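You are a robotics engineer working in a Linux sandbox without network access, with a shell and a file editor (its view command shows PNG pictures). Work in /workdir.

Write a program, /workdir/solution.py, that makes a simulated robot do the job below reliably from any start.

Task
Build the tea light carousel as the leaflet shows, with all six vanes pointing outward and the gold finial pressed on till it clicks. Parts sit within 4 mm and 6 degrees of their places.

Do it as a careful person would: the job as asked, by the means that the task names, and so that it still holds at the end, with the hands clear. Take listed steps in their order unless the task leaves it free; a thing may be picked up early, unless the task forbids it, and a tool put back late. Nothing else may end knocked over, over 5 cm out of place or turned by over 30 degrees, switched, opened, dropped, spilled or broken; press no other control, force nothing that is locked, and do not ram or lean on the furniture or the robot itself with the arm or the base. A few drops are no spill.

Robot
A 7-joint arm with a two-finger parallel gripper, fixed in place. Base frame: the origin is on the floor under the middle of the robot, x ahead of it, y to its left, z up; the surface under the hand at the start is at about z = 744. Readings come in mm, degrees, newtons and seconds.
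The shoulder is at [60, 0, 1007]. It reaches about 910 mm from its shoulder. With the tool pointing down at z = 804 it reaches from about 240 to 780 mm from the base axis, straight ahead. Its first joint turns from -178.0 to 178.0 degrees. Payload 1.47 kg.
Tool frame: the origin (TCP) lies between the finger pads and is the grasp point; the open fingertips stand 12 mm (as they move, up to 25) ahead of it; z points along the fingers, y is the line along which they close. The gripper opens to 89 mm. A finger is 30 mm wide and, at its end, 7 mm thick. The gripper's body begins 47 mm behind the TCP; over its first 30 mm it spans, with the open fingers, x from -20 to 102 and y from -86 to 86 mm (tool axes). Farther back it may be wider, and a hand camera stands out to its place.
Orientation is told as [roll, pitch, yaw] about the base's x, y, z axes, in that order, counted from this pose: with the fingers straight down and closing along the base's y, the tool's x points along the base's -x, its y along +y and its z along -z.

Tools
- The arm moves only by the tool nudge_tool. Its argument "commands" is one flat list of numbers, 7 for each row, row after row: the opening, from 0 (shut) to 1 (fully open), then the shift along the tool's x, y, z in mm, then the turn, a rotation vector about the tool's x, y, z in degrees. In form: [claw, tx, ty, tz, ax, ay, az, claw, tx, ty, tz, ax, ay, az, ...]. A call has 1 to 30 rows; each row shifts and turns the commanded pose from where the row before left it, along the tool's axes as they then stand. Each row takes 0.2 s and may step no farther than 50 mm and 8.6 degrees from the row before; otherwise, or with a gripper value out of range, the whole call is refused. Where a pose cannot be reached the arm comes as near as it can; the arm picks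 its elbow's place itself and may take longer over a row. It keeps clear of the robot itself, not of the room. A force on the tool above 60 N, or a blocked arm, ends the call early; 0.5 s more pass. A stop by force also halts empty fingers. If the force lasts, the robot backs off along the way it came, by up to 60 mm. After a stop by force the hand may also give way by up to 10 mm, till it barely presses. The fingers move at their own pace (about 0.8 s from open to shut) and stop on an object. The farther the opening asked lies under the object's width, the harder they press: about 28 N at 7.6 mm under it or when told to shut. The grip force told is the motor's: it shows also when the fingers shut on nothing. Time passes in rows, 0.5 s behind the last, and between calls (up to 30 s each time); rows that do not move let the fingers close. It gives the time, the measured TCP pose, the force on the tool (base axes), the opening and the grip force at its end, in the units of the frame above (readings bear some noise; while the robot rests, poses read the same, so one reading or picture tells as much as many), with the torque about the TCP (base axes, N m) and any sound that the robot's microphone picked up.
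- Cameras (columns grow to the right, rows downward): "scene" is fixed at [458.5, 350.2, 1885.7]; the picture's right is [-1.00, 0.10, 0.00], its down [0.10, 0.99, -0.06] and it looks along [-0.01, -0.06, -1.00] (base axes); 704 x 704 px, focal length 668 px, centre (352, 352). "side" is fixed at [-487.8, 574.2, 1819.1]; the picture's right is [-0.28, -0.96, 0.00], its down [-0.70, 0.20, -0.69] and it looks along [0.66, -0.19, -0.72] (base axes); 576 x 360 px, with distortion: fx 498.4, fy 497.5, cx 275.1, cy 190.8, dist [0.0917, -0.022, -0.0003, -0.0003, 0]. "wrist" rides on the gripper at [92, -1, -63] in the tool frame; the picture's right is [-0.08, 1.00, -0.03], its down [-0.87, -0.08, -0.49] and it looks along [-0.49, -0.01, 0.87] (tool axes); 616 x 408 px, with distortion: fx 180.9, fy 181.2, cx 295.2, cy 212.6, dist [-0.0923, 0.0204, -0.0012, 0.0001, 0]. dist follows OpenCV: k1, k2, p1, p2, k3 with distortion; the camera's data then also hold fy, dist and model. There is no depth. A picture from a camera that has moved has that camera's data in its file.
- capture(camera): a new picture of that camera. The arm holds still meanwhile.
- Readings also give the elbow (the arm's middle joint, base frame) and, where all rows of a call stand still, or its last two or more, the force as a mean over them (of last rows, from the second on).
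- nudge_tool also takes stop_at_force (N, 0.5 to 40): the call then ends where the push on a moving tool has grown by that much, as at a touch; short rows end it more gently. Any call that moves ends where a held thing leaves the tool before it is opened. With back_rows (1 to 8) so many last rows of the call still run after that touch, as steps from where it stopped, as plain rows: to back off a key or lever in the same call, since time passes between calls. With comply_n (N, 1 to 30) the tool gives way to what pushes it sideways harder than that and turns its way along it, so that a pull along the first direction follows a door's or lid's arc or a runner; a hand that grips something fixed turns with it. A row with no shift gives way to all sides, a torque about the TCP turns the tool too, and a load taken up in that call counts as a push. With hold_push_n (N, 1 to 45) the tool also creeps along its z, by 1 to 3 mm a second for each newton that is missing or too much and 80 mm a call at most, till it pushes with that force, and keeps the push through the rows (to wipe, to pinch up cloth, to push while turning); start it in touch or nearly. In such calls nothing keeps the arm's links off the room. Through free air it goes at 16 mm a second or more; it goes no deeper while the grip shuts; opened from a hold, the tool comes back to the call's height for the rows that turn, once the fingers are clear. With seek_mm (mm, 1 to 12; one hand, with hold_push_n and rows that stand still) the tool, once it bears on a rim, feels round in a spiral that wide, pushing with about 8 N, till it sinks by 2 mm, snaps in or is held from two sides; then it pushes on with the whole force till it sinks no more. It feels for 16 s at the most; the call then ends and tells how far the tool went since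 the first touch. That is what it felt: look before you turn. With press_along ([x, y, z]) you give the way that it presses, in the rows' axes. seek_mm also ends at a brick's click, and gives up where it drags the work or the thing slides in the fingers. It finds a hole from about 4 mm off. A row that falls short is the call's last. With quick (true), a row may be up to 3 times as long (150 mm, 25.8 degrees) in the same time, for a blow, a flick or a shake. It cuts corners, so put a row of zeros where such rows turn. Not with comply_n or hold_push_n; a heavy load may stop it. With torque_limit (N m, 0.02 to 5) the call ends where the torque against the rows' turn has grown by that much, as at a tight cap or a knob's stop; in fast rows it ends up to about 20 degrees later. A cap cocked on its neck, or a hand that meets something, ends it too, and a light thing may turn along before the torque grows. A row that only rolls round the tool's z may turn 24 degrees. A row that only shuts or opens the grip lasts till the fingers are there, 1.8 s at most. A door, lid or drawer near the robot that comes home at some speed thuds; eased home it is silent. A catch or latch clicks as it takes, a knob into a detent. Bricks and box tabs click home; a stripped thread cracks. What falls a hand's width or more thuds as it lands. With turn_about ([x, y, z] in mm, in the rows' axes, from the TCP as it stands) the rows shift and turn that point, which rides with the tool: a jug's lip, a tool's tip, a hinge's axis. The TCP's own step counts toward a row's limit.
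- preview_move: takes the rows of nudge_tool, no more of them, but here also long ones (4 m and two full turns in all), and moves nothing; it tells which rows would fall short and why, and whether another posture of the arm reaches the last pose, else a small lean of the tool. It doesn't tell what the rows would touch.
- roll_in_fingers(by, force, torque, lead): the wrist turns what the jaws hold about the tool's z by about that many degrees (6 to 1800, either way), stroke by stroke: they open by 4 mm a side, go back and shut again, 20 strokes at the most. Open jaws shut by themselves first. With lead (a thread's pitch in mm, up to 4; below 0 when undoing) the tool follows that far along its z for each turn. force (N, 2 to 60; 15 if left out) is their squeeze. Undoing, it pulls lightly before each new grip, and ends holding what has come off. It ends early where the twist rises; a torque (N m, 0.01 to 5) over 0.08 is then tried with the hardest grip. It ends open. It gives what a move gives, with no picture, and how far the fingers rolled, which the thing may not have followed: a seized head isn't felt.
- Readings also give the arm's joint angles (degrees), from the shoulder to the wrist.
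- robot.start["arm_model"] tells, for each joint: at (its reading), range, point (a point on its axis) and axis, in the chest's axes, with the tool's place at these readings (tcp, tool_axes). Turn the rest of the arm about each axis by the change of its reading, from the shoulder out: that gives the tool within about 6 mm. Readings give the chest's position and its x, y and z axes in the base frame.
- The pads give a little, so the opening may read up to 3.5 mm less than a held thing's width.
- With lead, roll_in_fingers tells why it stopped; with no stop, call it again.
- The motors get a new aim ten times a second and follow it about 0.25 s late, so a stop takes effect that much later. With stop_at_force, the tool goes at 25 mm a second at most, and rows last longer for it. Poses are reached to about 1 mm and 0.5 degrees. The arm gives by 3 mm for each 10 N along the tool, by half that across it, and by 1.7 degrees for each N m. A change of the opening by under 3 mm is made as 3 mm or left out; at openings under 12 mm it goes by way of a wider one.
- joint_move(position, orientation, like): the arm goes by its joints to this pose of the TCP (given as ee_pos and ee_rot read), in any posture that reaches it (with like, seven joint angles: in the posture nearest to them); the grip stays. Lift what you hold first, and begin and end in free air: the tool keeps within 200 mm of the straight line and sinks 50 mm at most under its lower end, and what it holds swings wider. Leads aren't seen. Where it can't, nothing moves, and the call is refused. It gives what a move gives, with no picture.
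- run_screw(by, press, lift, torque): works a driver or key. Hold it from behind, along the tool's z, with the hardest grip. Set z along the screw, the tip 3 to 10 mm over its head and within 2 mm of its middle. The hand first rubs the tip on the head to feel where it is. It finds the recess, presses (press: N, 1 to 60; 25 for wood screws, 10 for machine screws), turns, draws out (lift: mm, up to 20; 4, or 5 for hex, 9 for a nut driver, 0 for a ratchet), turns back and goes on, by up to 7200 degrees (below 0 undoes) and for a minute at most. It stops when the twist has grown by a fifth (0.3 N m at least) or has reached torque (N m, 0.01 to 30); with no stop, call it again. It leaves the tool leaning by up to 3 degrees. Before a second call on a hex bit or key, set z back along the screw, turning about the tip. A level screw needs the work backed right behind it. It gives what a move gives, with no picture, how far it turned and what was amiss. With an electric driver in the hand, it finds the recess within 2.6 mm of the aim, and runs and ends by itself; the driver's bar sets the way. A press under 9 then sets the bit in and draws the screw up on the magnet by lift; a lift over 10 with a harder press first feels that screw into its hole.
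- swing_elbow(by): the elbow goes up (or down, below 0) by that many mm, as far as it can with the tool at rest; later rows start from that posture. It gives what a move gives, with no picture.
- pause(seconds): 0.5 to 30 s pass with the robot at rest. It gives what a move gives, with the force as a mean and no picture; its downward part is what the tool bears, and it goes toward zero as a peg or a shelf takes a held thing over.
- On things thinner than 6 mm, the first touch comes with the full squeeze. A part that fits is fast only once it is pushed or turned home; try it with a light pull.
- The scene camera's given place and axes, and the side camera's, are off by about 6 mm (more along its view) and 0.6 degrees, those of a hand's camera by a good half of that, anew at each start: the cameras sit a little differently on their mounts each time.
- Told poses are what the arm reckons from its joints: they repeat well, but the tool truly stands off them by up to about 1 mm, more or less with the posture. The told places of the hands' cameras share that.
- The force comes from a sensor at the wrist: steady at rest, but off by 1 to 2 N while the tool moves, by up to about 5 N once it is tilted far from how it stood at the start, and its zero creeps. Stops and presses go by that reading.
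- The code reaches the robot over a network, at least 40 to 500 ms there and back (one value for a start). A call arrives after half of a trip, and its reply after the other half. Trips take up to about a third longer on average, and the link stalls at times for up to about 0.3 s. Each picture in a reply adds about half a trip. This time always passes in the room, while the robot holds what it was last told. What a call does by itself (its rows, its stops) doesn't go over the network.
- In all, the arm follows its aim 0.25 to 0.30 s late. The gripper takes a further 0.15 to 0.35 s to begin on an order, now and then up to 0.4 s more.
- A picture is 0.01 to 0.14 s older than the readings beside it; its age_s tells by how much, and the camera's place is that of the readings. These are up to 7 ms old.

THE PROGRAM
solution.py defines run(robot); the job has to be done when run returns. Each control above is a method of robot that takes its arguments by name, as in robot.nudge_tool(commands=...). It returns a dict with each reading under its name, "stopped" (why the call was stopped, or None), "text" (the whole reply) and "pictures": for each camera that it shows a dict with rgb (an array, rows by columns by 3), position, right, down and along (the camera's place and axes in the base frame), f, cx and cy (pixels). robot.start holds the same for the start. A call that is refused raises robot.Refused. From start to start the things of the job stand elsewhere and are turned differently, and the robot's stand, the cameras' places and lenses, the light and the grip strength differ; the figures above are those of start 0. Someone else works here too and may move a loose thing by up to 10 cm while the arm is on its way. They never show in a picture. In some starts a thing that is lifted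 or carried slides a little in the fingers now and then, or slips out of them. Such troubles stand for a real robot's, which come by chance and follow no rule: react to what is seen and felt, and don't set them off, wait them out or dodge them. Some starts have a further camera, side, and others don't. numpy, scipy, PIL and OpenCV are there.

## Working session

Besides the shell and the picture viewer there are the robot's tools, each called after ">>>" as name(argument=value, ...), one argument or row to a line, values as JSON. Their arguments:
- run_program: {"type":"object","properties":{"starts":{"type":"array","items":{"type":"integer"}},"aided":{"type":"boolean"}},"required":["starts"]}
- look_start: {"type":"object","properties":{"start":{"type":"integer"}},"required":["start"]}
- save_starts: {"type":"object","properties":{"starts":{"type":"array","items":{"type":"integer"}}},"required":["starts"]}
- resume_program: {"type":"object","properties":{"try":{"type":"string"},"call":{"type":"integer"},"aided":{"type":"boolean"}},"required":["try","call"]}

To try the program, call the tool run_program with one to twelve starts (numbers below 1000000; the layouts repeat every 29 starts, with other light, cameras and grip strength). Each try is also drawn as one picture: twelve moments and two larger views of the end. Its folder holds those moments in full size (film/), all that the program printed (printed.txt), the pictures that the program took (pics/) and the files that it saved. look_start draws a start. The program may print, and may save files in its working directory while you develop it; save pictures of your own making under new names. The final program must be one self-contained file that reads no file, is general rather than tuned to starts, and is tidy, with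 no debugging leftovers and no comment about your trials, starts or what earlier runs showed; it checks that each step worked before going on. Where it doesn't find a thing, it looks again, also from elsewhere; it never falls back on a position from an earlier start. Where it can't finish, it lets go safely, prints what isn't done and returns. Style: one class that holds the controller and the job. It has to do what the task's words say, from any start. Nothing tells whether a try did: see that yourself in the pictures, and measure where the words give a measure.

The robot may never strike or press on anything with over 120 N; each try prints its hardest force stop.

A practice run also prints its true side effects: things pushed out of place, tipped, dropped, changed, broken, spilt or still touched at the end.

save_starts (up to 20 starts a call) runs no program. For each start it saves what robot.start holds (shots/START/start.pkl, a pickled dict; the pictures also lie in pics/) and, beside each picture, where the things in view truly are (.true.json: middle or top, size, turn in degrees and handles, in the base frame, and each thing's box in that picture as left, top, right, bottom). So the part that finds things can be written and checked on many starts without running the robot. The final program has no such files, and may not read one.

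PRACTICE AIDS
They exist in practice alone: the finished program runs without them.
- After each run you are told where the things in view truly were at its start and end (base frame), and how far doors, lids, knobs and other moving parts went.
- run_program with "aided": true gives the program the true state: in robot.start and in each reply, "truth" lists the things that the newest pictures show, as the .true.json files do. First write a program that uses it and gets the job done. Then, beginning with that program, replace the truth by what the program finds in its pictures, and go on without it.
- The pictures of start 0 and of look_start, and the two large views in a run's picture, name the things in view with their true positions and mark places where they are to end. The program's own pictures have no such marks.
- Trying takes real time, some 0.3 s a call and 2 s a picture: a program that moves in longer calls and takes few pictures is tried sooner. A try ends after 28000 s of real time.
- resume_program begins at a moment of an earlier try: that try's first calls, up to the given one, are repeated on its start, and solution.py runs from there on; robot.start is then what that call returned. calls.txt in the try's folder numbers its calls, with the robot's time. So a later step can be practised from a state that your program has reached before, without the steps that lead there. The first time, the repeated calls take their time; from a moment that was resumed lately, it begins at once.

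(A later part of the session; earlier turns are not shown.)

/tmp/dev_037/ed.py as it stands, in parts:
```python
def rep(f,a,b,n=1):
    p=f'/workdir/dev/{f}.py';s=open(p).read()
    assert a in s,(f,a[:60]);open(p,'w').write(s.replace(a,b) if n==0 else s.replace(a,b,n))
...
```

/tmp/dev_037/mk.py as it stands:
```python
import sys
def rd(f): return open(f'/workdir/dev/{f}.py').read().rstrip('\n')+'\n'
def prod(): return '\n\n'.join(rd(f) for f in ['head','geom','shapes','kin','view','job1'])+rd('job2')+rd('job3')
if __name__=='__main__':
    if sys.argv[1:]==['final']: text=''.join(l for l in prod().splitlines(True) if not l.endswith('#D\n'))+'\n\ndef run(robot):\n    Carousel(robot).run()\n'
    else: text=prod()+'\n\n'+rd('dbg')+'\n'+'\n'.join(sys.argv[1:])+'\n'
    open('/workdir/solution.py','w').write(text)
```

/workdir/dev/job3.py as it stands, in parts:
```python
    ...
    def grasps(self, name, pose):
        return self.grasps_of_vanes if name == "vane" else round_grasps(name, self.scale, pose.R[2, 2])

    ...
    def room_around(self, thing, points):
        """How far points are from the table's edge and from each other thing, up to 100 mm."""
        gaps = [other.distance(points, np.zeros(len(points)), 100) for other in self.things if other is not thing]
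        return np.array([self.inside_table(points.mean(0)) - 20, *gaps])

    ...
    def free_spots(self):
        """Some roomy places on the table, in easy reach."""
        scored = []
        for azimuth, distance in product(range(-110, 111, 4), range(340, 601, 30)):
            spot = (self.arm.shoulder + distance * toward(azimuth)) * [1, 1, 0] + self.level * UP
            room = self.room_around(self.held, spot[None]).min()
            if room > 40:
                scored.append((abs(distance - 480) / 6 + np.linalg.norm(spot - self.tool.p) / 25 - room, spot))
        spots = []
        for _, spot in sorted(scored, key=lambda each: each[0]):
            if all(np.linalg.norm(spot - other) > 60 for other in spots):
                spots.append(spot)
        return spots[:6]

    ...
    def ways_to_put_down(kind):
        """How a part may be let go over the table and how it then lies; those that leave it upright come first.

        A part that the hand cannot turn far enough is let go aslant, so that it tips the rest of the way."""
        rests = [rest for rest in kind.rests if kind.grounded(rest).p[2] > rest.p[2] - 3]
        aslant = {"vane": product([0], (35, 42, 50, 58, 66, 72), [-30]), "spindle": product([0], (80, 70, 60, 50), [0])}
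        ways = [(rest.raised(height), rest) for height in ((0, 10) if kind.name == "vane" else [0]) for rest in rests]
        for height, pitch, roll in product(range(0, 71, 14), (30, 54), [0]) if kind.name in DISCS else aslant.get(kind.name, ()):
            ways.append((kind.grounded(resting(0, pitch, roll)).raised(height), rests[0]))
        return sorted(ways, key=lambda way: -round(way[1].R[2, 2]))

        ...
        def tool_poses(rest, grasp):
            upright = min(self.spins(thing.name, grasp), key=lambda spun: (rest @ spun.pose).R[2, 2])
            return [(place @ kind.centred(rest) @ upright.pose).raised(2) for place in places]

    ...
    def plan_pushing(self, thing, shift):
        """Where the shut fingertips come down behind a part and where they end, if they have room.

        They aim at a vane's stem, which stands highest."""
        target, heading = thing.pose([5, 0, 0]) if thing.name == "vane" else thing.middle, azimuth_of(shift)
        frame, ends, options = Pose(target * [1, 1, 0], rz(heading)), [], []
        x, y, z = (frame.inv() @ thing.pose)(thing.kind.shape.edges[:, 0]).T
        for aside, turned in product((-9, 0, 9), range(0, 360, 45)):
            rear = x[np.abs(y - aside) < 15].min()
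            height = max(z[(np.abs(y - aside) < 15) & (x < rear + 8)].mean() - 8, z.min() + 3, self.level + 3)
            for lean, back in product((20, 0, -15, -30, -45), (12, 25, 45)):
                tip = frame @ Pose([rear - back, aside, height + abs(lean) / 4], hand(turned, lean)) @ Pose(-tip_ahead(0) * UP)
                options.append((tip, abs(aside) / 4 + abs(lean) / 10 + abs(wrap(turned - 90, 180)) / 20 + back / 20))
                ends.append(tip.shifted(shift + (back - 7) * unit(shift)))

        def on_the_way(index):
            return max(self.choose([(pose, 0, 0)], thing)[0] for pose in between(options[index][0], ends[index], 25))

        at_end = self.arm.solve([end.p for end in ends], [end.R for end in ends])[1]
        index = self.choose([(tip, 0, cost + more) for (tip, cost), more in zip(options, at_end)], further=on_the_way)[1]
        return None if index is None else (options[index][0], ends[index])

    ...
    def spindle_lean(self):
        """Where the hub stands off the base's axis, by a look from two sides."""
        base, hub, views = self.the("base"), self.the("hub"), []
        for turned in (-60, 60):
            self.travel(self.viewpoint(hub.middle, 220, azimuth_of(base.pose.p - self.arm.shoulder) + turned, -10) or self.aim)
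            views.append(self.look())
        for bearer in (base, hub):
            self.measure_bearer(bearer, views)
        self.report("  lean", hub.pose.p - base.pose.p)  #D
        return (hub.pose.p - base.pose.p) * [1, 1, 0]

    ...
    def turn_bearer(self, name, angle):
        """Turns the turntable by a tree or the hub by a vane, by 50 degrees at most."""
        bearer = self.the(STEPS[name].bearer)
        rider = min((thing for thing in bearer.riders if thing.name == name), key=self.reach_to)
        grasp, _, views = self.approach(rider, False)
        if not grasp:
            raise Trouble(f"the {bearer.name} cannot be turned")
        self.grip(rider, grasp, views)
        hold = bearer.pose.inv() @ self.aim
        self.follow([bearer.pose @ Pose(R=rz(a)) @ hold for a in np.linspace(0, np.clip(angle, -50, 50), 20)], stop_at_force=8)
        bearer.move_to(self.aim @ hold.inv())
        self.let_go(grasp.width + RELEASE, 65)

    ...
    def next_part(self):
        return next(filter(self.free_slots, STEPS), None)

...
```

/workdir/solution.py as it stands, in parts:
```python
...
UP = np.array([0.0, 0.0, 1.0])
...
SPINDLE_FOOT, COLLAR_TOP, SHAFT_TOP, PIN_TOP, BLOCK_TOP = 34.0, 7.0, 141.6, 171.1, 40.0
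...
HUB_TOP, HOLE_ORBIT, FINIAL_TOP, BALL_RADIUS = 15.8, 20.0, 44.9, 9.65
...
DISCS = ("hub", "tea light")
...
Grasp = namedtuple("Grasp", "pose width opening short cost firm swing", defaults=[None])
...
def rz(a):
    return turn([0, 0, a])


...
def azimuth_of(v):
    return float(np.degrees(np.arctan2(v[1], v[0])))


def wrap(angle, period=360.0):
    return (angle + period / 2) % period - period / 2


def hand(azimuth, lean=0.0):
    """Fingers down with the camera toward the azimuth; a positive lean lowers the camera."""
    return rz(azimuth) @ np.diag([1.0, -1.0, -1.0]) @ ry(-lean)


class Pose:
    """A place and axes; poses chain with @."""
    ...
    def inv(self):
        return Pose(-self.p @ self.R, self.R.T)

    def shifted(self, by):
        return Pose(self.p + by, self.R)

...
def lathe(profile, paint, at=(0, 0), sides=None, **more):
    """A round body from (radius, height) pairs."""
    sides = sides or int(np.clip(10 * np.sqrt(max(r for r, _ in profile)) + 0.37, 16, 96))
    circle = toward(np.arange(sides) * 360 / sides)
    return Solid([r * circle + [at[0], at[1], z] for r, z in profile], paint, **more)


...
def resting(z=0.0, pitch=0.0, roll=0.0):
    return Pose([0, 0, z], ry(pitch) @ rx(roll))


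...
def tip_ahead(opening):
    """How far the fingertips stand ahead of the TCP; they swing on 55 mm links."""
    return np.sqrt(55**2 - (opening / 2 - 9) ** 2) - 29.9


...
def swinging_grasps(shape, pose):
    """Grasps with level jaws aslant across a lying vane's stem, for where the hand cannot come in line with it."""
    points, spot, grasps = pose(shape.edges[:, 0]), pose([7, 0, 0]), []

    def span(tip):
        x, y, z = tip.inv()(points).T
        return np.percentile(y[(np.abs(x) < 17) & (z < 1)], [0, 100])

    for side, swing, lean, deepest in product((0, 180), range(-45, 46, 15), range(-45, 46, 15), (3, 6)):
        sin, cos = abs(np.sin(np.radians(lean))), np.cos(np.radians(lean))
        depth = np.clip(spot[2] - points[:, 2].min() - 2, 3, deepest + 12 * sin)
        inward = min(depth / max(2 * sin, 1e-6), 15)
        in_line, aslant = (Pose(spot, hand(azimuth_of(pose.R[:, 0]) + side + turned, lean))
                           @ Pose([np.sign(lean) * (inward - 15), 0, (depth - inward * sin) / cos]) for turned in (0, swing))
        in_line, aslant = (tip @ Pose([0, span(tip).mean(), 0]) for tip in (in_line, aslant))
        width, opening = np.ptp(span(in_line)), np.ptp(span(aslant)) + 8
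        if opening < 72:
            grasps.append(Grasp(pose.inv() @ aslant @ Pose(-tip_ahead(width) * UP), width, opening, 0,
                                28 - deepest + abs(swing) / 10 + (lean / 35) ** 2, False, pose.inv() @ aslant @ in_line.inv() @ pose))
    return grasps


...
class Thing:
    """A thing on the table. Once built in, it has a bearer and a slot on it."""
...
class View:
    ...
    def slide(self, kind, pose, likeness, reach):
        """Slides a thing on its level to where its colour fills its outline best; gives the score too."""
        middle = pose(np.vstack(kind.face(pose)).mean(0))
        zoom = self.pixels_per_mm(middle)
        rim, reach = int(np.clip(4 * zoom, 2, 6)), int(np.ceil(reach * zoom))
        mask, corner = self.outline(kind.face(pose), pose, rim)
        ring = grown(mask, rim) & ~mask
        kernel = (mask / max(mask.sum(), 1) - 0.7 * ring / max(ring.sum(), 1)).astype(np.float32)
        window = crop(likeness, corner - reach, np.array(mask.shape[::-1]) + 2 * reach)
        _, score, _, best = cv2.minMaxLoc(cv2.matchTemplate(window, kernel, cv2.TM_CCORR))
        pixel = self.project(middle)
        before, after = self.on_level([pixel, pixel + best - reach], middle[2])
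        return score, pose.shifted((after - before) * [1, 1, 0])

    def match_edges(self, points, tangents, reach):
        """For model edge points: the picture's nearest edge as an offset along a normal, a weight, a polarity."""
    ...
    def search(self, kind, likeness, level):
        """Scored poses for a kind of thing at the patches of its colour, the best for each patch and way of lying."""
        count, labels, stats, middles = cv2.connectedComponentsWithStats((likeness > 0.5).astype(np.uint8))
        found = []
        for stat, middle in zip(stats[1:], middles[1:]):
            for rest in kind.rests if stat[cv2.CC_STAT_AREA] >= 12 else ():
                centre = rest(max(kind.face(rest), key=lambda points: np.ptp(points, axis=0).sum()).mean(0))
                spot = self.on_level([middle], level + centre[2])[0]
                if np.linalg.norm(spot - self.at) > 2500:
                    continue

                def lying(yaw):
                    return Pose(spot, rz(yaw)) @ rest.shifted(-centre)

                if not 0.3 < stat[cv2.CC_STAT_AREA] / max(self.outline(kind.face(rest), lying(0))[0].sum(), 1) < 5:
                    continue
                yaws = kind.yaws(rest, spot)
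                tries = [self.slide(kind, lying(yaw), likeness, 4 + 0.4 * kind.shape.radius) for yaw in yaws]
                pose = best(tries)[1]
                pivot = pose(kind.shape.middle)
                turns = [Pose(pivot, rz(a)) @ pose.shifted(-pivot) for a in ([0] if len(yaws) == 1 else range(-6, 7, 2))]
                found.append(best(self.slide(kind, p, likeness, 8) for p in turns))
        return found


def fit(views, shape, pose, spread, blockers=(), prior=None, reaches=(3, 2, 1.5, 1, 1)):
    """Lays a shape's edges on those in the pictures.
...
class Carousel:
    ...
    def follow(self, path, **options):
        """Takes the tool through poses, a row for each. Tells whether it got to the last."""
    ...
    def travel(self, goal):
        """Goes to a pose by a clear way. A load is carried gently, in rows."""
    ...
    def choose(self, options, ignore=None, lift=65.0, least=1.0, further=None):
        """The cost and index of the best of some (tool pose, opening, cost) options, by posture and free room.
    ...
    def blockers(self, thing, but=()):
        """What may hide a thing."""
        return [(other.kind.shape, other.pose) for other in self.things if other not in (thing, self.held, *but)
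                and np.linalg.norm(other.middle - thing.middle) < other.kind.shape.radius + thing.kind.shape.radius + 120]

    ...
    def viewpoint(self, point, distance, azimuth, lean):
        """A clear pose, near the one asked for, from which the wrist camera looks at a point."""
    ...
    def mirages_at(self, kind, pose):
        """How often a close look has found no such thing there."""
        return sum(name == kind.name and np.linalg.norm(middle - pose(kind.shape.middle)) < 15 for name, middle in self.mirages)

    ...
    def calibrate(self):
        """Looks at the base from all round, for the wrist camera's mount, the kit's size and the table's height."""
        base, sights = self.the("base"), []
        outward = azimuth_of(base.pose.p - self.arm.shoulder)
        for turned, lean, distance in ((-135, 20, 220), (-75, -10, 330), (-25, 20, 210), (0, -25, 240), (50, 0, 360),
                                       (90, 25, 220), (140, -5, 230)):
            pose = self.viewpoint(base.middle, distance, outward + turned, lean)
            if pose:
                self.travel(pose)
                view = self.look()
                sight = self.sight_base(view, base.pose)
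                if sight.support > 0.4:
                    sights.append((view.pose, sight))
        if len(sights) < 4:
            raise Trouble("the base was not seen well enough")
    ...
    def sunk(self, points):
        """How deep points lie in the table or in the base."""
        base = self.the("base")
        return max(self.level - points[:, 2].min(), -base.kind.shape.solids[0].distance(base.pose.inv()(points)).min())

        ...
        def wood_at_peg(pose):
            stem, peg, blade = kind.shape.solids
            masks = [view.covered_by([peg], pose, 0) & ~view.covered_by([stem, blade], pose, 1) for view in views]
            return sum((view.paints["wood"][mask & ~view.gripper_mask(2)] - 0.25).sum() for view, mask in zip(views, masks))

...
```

```bash
cd /workdir && cat > dev/unused.py <<'EOF'
import ast,re,collections
src=open('/workdir/solution.py').read()
t=ast.parse(src)
words=collections.Counter(re.findall(r'[A-Za-z_]\w*',src))
names=set()
for n in ast.walk(t):
    if isinstance(n,(ast.FunctionDef,ast.ClassDef)): names.add(n.name)
    if isinstance(n,(ast.Import,ast.ImportFrom)):
        for a in n.names: names.add(a.asname or a.name)
for n in t.body:
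    if isinstance(n,ast.Assign):
        for x in ast.walk(n):
            if isinstance(x,ast.Name) and isinstance(x.ctx,ast.Store): names.add(x.id)
loads=collections.Counter()
for n in ast.walk(t):
    if isinstance(n,ast.Name) and isinstance(n.ctx,ast.Load): loads[n.id]+=1
    if isinstance(n,ast.Attribute) and isinstance(n.ctx,ast.Load): loads[n.attr]+=1
print('unused top:',[n for n in sorted(names) if not loads[n]])
attrs={n.attr for n in ast.walk(t) if isinstance(n,ast.Attribute) and isinstance(n.ctx,ast.Store)}
print('unused attrs:',[a for a in attrs if not loads[a]])
for f in ast.walk(t):
    if isinstance(f,ast.FunctionDef):
        st={x.id for x in ast.walk(f) if isinstance(x,ast.Name) and isinstance(x.ctx,ast.Store)}|{a.arg for a in f.args.args+f.args.kwonlyargs}
        ld={x.id for x in ast.walk(f) if isinstance(x,ast.Name) and isinstance(x.ctx,ast.Load)}
        u=st-ld-{'_','self'}
        if u: print(f.name,f.lineno,u)
print('longest',max(map(len,src.splitlines())), sum(len(l)>130 for l in src.splitlines()))
EOF
python3 dev/unused.py; cp solution.py /tmp/final_v1.py; cp -r dev /tmp/dev_039
```

```text
unused top: ['__call__', '__init__', '__matmul__']
unused attrs: []
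search 861 {'count', 'labels'}
longest 154 7
```

```bash
cd /workdir && awk 'length>125 {print FILENAME": "FNR": "length": "$0}' dev/{head,geom,shapes,kin,view,job1,job2,job3}.py; cat dev/ed.py
```

```text
dev/shapes.py: 53: 126:     spindle = [lathe([(3, -SPINDLE_FOOT), (4, 2 - SPINDLE_FOOT), (4, 0)], "gold"), lathe([(12, 0), (12, COLLAR_TOP)], "wood"),
dev/shapes.py: 65: 134:     finial = [lathe([(9.95, 0), (9.95, 24), (5.4, 26.8)], "gold"), lathe(ball_profile(BALL_RADIUS, FINIAL_TOP - BALL_RADIUS), "gold")]
dev/shapes.py: 150: 133:         grasps.append(Grasp(resting(HUB_TOP * scale, 180) @ pose if inverted else pose, width, width + (play if usual else 7), short,
dev/shapes.py: 151: 154:                             (100 / lean if inverted else lean / 45) ** 2 + 0.2 * (lean < 0) + 5 * (not usual), usual and abs(lean) < 65 and not inverted))
dev/shapes.py: 200: 134:                                 28 - deepest + abs(swing) / 10 + (lean / 35) ** 2, False, pose.inv() @ aslant @ in_line.inv() @ pose))
dev/view.py: 241: 126:             offset, _, weight, _, _ = self.match_edges(turned(shape.edges[index, 0]), shape.edges[index, 1] @ turned.R.T, 1.5)
dev/job1.py: 152: 131:                 self.note(self.robot.joint_move(position=pose.p.tolist(), orientation=orientation.tolist(), like=posture.tolist()))
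dev/job2.py: 96: 127:         """Follows the hub by its vanes or the turntable by its trees, should it have spun, and forgets those that are gone."""
dev/job2.py: 135: 129:                 self.things.append(Thing(kind, fit([view], kind.shape, pose, [3, 3, 0.01, 0.01, 0.01, 3], reaches=reaches).pose))
dev/job2.py: 147: 129:             if kind.name in (*DISCS, "spindle") and pose.R[2, 2] < 0.5 and not (self.failures and kind.name == self.next_part()):
dev/job2.py: 157: 129:         scored = [(score - 0.5 * self.mirages_at(kind, pose), pose) for score, pose in scored if self.mirages_at(kind, pose) < 2]
dev/job2.py: 162: 128:         return sum(name == kind.name and np.linalg.norm(middle - pose(kind.shape.middle)) < 15 for name, middle in self.mirages)
dev/job2.py: 260: 129:             return turned if wood_at_peg(turned) > wood_at_peg(pose) + 12 and self.sunk(turned(kind.shape.corners)) < 6 else pose
dev/job2.py: 264: 140:         toward_eye, away = sorted((pose, pose @ resting(2 * kind.shape.middle[2], roll=180)), key=lambda each: -each.inv()(views[-1].at)[2])
dev/job2.py: 319: 140:             if gone and not any(shape.hides(pose.inv()([other.middle]), pose.inv()(view.at), 8)[0] for shape, pose in self.blockers(other)):
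dev/job3.py: 268: 129:         now, then = (np.minimum(self.room_around(thing, each(thing.kind.shape.edges[::5, 0])), 3) for each in (thing.pose, pose))
dev/job3.py: 293: 129:         for height, pitch, roll in product(range(0, 71, 14), (30, 54), [0]) if kind.name in DISCS else aslant.get(kind.name, ()):
dev/job3.py: 310: 128:             easiest = min(self.grasps(thing.name, rest), key=lambda grasp: grasp.cost + 12 * tool_poses(rest, grasp)[0].R[2, 2])
dev/job3.py: 360: 127:                 tip = frame @ Pose([rear - back, aside, height + abs(lean) / 4], hand(turned, lean)) @ Pose(-tip_ahead(0) * UP)
dev/job3.py: 423: 127:             self.travel(self.viewpoint(hub.middle, 220, azimuth_of(base.pose.p - self.arm.shoulder) + turned, -10) or self.aim)
dev/job3.py: 473: 127:         self.follow([bearer.pose @ Pose(R=rz(a)) @ hold for a in np.linspace(0, np.clip(angle, -50, 50), 20)], stop_at_force=8)
def rep(f,a,b,n=1):
    p=f'/workdir/dev/{f}.py';s=open(p).read()
    assert a in s,(f,a[:60]);open(p,'w').write(s.replace(a,b) if n==0 else s.replace(a,b,n))
def meth(f,name,new):
    """replace a def (method or function) by new text"""
    import re
    p=f'/workdir/dev/{f}.py';s=open(p).read()
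    m=re.search(r'^( *)def '+name+r'\(',s,re.M);assert m,name
    e=re.search(r'\n\n+(?= {0,%d}\S)'%len(m.group(1)),s[m.start():])
    end=m.start()+e.start() if e else len(s.rstrip('\n'))
    open(p,'w').write(s[:m.start()]+new.strip('\n')+s[end:])
```

```bash
cd /workdir && cat > /tmp/e1.py <<'EOF'
exec(open('/workdir/dev/ed.py').read())
rep('shapes','''(4, 0)], "gold"), lathe([(12, 0), (12, COLLAR_TOP)], "wood"),''','''(4, 0)], "gold"),
               lathe([(12, 0), (12, COLLAR_TOP)], "wood"),''')
rep('shapes','''(5.4, 26.8)], "gold"), lathe(ball_profile''','''(5.4, 26.8)], "gold"),
              lathe(ball_profile''')
rep('shapes','''        grasps.append(Grasp(resting(HUB_TOP * scale, 180) @ pose if inverted else pose, width, width + (play if usual else 7), short,
                            (100 / lean if inverted else lean / 45) ** 2 + 0.2 * (lean < 0) + 5 * (not usual), usual and abs(lean) < 65 and not inverted))
''','''        pose = resting(HUB_TOP * scale, 180) @ pose if inverted else pose
        cost = (100 / lean if inverted else lean / 45) ** 2 + 0.2 * (lean < 0) + 5 * (not usual)
        firm = usual and abs(lean) < 65 and not inverted
        grasps.append(Grasp(pose, width, width + (play if usual else 7), short, cost, firm))
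''')
rep('shapes','''            grasps.append(Grasp(pose.inv() @ aslant @ Pose(-tip_ahead(width) * UP), width, opening, 0,
                                28 - deepest + abs(swing) / 10 + (lean / 35) ** 2, False, pose.inv() @ aslant @ in_line.inv() @ pose))
''','''            cost, tip = 28 - deepest + abs(swing) / 10 + (lean / 35) ** 2, pose.inv() @ aslant
            grasps.append(Grasp(tip @ Pose(-tip_ahead(width) * UP), width, opening, 0, cost, False,
                                tip @ in_line.inv() @ pose))
''')
rep('view','''            offset, _, weight, _, _ = self.match_edges(turned(shape.edges[index, 0]), shape.edges[index, 1] @ turned.R.T, 1.5)
''','''            points, tangents = turned(shape.edges[index, 0]), shape.edges[index, 1] @ turned.R.T
            offset, _, weight, _, _ = self.match_edges(points, tangents, 1.5)
''')
rep('view','count, labels, stats, middles = cv2','_, _, stats, middles = cv2')
rep('job1','''orientation=orientation.tolist(), like=posture.tolist()))''','''orientation=orientation.tolist(),
                                                like=posture.tolist()))''')
rep('job2','''"""Follows the hub by its vanes or the turntable by its trees, should it have spun, and forgets those that are gone."""''','''"""Follows a hub or turntable that may have spun by its vanes or trees, and forgets those that are gone."""''')
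rep('job2','''                self.things.append(Thing(kind, fit([view], kind.shape, pose, [3, 3, 0.01, 0.01, 0.01, 3], reaches=reaches).pose))
''','''                pose = fit([view], kind.shape, pose, [3, 3, 0.01, 0.01, 0.01, 3], reaches=reaches).pose
                self.things.append(Thing(kind, pose))
''')
rep('job2','''            if kind.name in (*DISCS, "spindle") and pose.R[2, 2] < 0.5 and not (self.failures and kind.name == self.next_part()):
''','''            if kind.name in (*DISCS, "spindle") and pose.R[2, 2] < 0.5 and not may_have_fallen:
''')
rep('job2','''        scored = []
        for score, pose in view.search(''','''        scored, may_have_fallen = [], self.failures and kind.name == self.next_part()
        for score, pose in view.search(''')
rep('job2',''' for score, pose in scored if self.mirages_at(kind, pose) < 2]''','''
                  for score, pose in scored if self.mirages_at(kind, pose) < 2]''')
rep('job2','''        return sum(name == kind.name and np.linalg.norm(middle - pose(kind.shape.middle)) < 15 for name, middle in self.mirages)
''','''        middle = pose(kind.shape.middle)
        return sum(name == kind.name and np.linalg.norm(place - middle) < 15 for name, place in self.mirages)
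''')
rep('job2','''            return turned if wood_at_peg(turned) > wood_at_peg(pose) + 12 and self.sunk(turned(kind.shape.corners)) < 6 else pose
''','''            likelier = wood_at_peg(turned) > wood_at_peg(pose) + 12
            return turned if likelier and self.sunk(turned(kind.shape.corners)) < 6 else pose
''')
rep('job2','''        toward_eye, away = sorted((pose, pose @ resting(2 * kind.shape.middle[2], roll=180)), key=lambda each: -each.inv()(views[-1].at)[2])
''','''        turned = pose @ resting(2 * kind.shape.middle[2], roll=180)
        toward_eye, away = sorted((pose, turned), key=lambda each: -each.inv()(views[-1].at)[2])
''')
rep('job2','''8)[0] for shape, pose in self.blockers(other)):''','''8)[0]
                                for shape, pose in self.blockers(other)):''')
rep('job3','''        now, then = (np.minimum(self.room_around(thing, each(thing.kind.shape.edges[::5, 0])), 3) for each in (thing.pose, pose))
''','''        points = thing.kind.shape.edges[::5, 0]
        now, then = (np.minimum(self.room_around(thing, each(points)), 3) for each in (thing.pose, pose))
''')
rep('job3','''        for height, pitch, roll in product(range(0, 71, 14), (30, 54), [0]) if kind.name in DISCS else aslant.get(kind.name, ()):
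''','''        for height, pitch, roll in aslant.get(kind.name, ()):
''')
rep('job3','''        aslant = {"vane": product([0], (35, 42, 50, 58, 66, 72), [-30]), "spindle": product([0], (80, 70, 60, 50), [0])}
''','''        aslant = {"vane": product([0], (35, 42, 50, 58, 66, 72), [-30]), "spindle": product([0], (80, 70, 60, 50), [0]),
                  **{name: product(range(0, 71, 14), (30, 54), [0]) for name in DISCS}}
''')
rep('job3','''            easiest = min(self.grasps(thing.name, rest), key=lambda grasp: grasp.cost + 12 * tool_poses(rest, grasp)[0].R[2, 2])
''','''            easiest = min(self.grasps(thing.name, rest),
                          key=lambda grasp: grasp.cost + 12 * tool_poses(rest, grasp)[0].R[2, 2])
''')
rep('job3','''                tip = frame @ Pose([rear - back, aside, height + abs(lean) / 4], hand(turned, lean)) @ Pose(-tip_ahead(0) * UP)
                options.append((tip, abs(aside) / 4 + abs(lean) / 10 + abs(wrap(turned - 90, 180)) / 20 + back / 20))
                ends.append(tip.shifted(''','''                tip = frame @ Pose([rear - back, aside, height + abs(lean) / 4], hand(turned, lean))
                start = tip @ Pose(-tip_ahead(0) * UP)
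                options.append((start, abs(aside) / 4 + abs(lean) / 10 + abs(wrap(turned - 90, 180)) / 20 + back / 20))
                ends.append(start.shifted(''')
rep('job3','''        index = self.choose([(tip, 0, cost + more) for (tip, cost), more in zip(options, at_end)], further=on_the_way)[1]
''','''        options = [(start, 0, cost + more) for (start, cost), more in zip(options, at_end)]
        index = self.choose(options, further=on_the_way)[1]
''')
rep('job3','''        for turned in (-60, 60):
            self.travel(self.viewpoint(hub.middle, 220, azimuth_of(base.pose.p - self.arm.shoulder) + turned, -10) or self.aim)
''','''        outward = azimuth_of(base.pose.p - self.arm.shoulder)
        for turned in (-60, 60):
            self.travel(self.viewpoint(hub.middle, 220, outward + turned, -10) or self.aim)
''')
rep('job3','''        hold = bearer.pose.inv() @ self.aim
        self.follow([bearer.pose @ Pose(R=rz(a)) @ hold for a in np.linspace(0, np.clip(angle, -50, 50), 20)], stop_at_force=8)
''','''        hold, angles = bearer.pose.inv() @ self.aim, np.linspace(0, np.clip(angle, -50, 50), 20)
        self.follow([bearer.pose @ Pose(R=rz(a)) @ hold for a in angles], stop_at_force=8)
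''')
rep('view','''        _, score, _, best = cv2.minMaxLoc(''','''        _, score, _, peak = cv2.minMaxLoc(''')
rep('view','''pixel + best - reach''','''pixel + peak - reach''')
EOF
python3 /tmp/e1.py && python3 dev/mk.py final && python3 -m py_compile solution.py && python3 dev/unused.py; awk 'length>120' solution.py | wc -l; grep -n "Not done" -B8 -A12 dev/job3.py | tail -30
```

```text
unused top: ['__call__', '__init__', '__matmul__']
unused attrs: []
longest 125 0
27
572-
573-    def run(self):
574-        tries, failures = Counter(), Counter()
575-        while step := self.next_step():
576-            words, action = step
577-            tries[words] += 1
578-            self.failures = failures[words]
579-            if tries[words] + failures[words] > TRIES:
580:                print(f"Not done: {words} and the steps after it.")
581-                break
582-            try:
583-                action()
584-            except TROUBLES as trouble:
585-                print(f"{words}: {trouble}.")
586-                self.failures = failures[words] = failures[words] + 1
587-                self.recover()
588-        self.withdraw()
```

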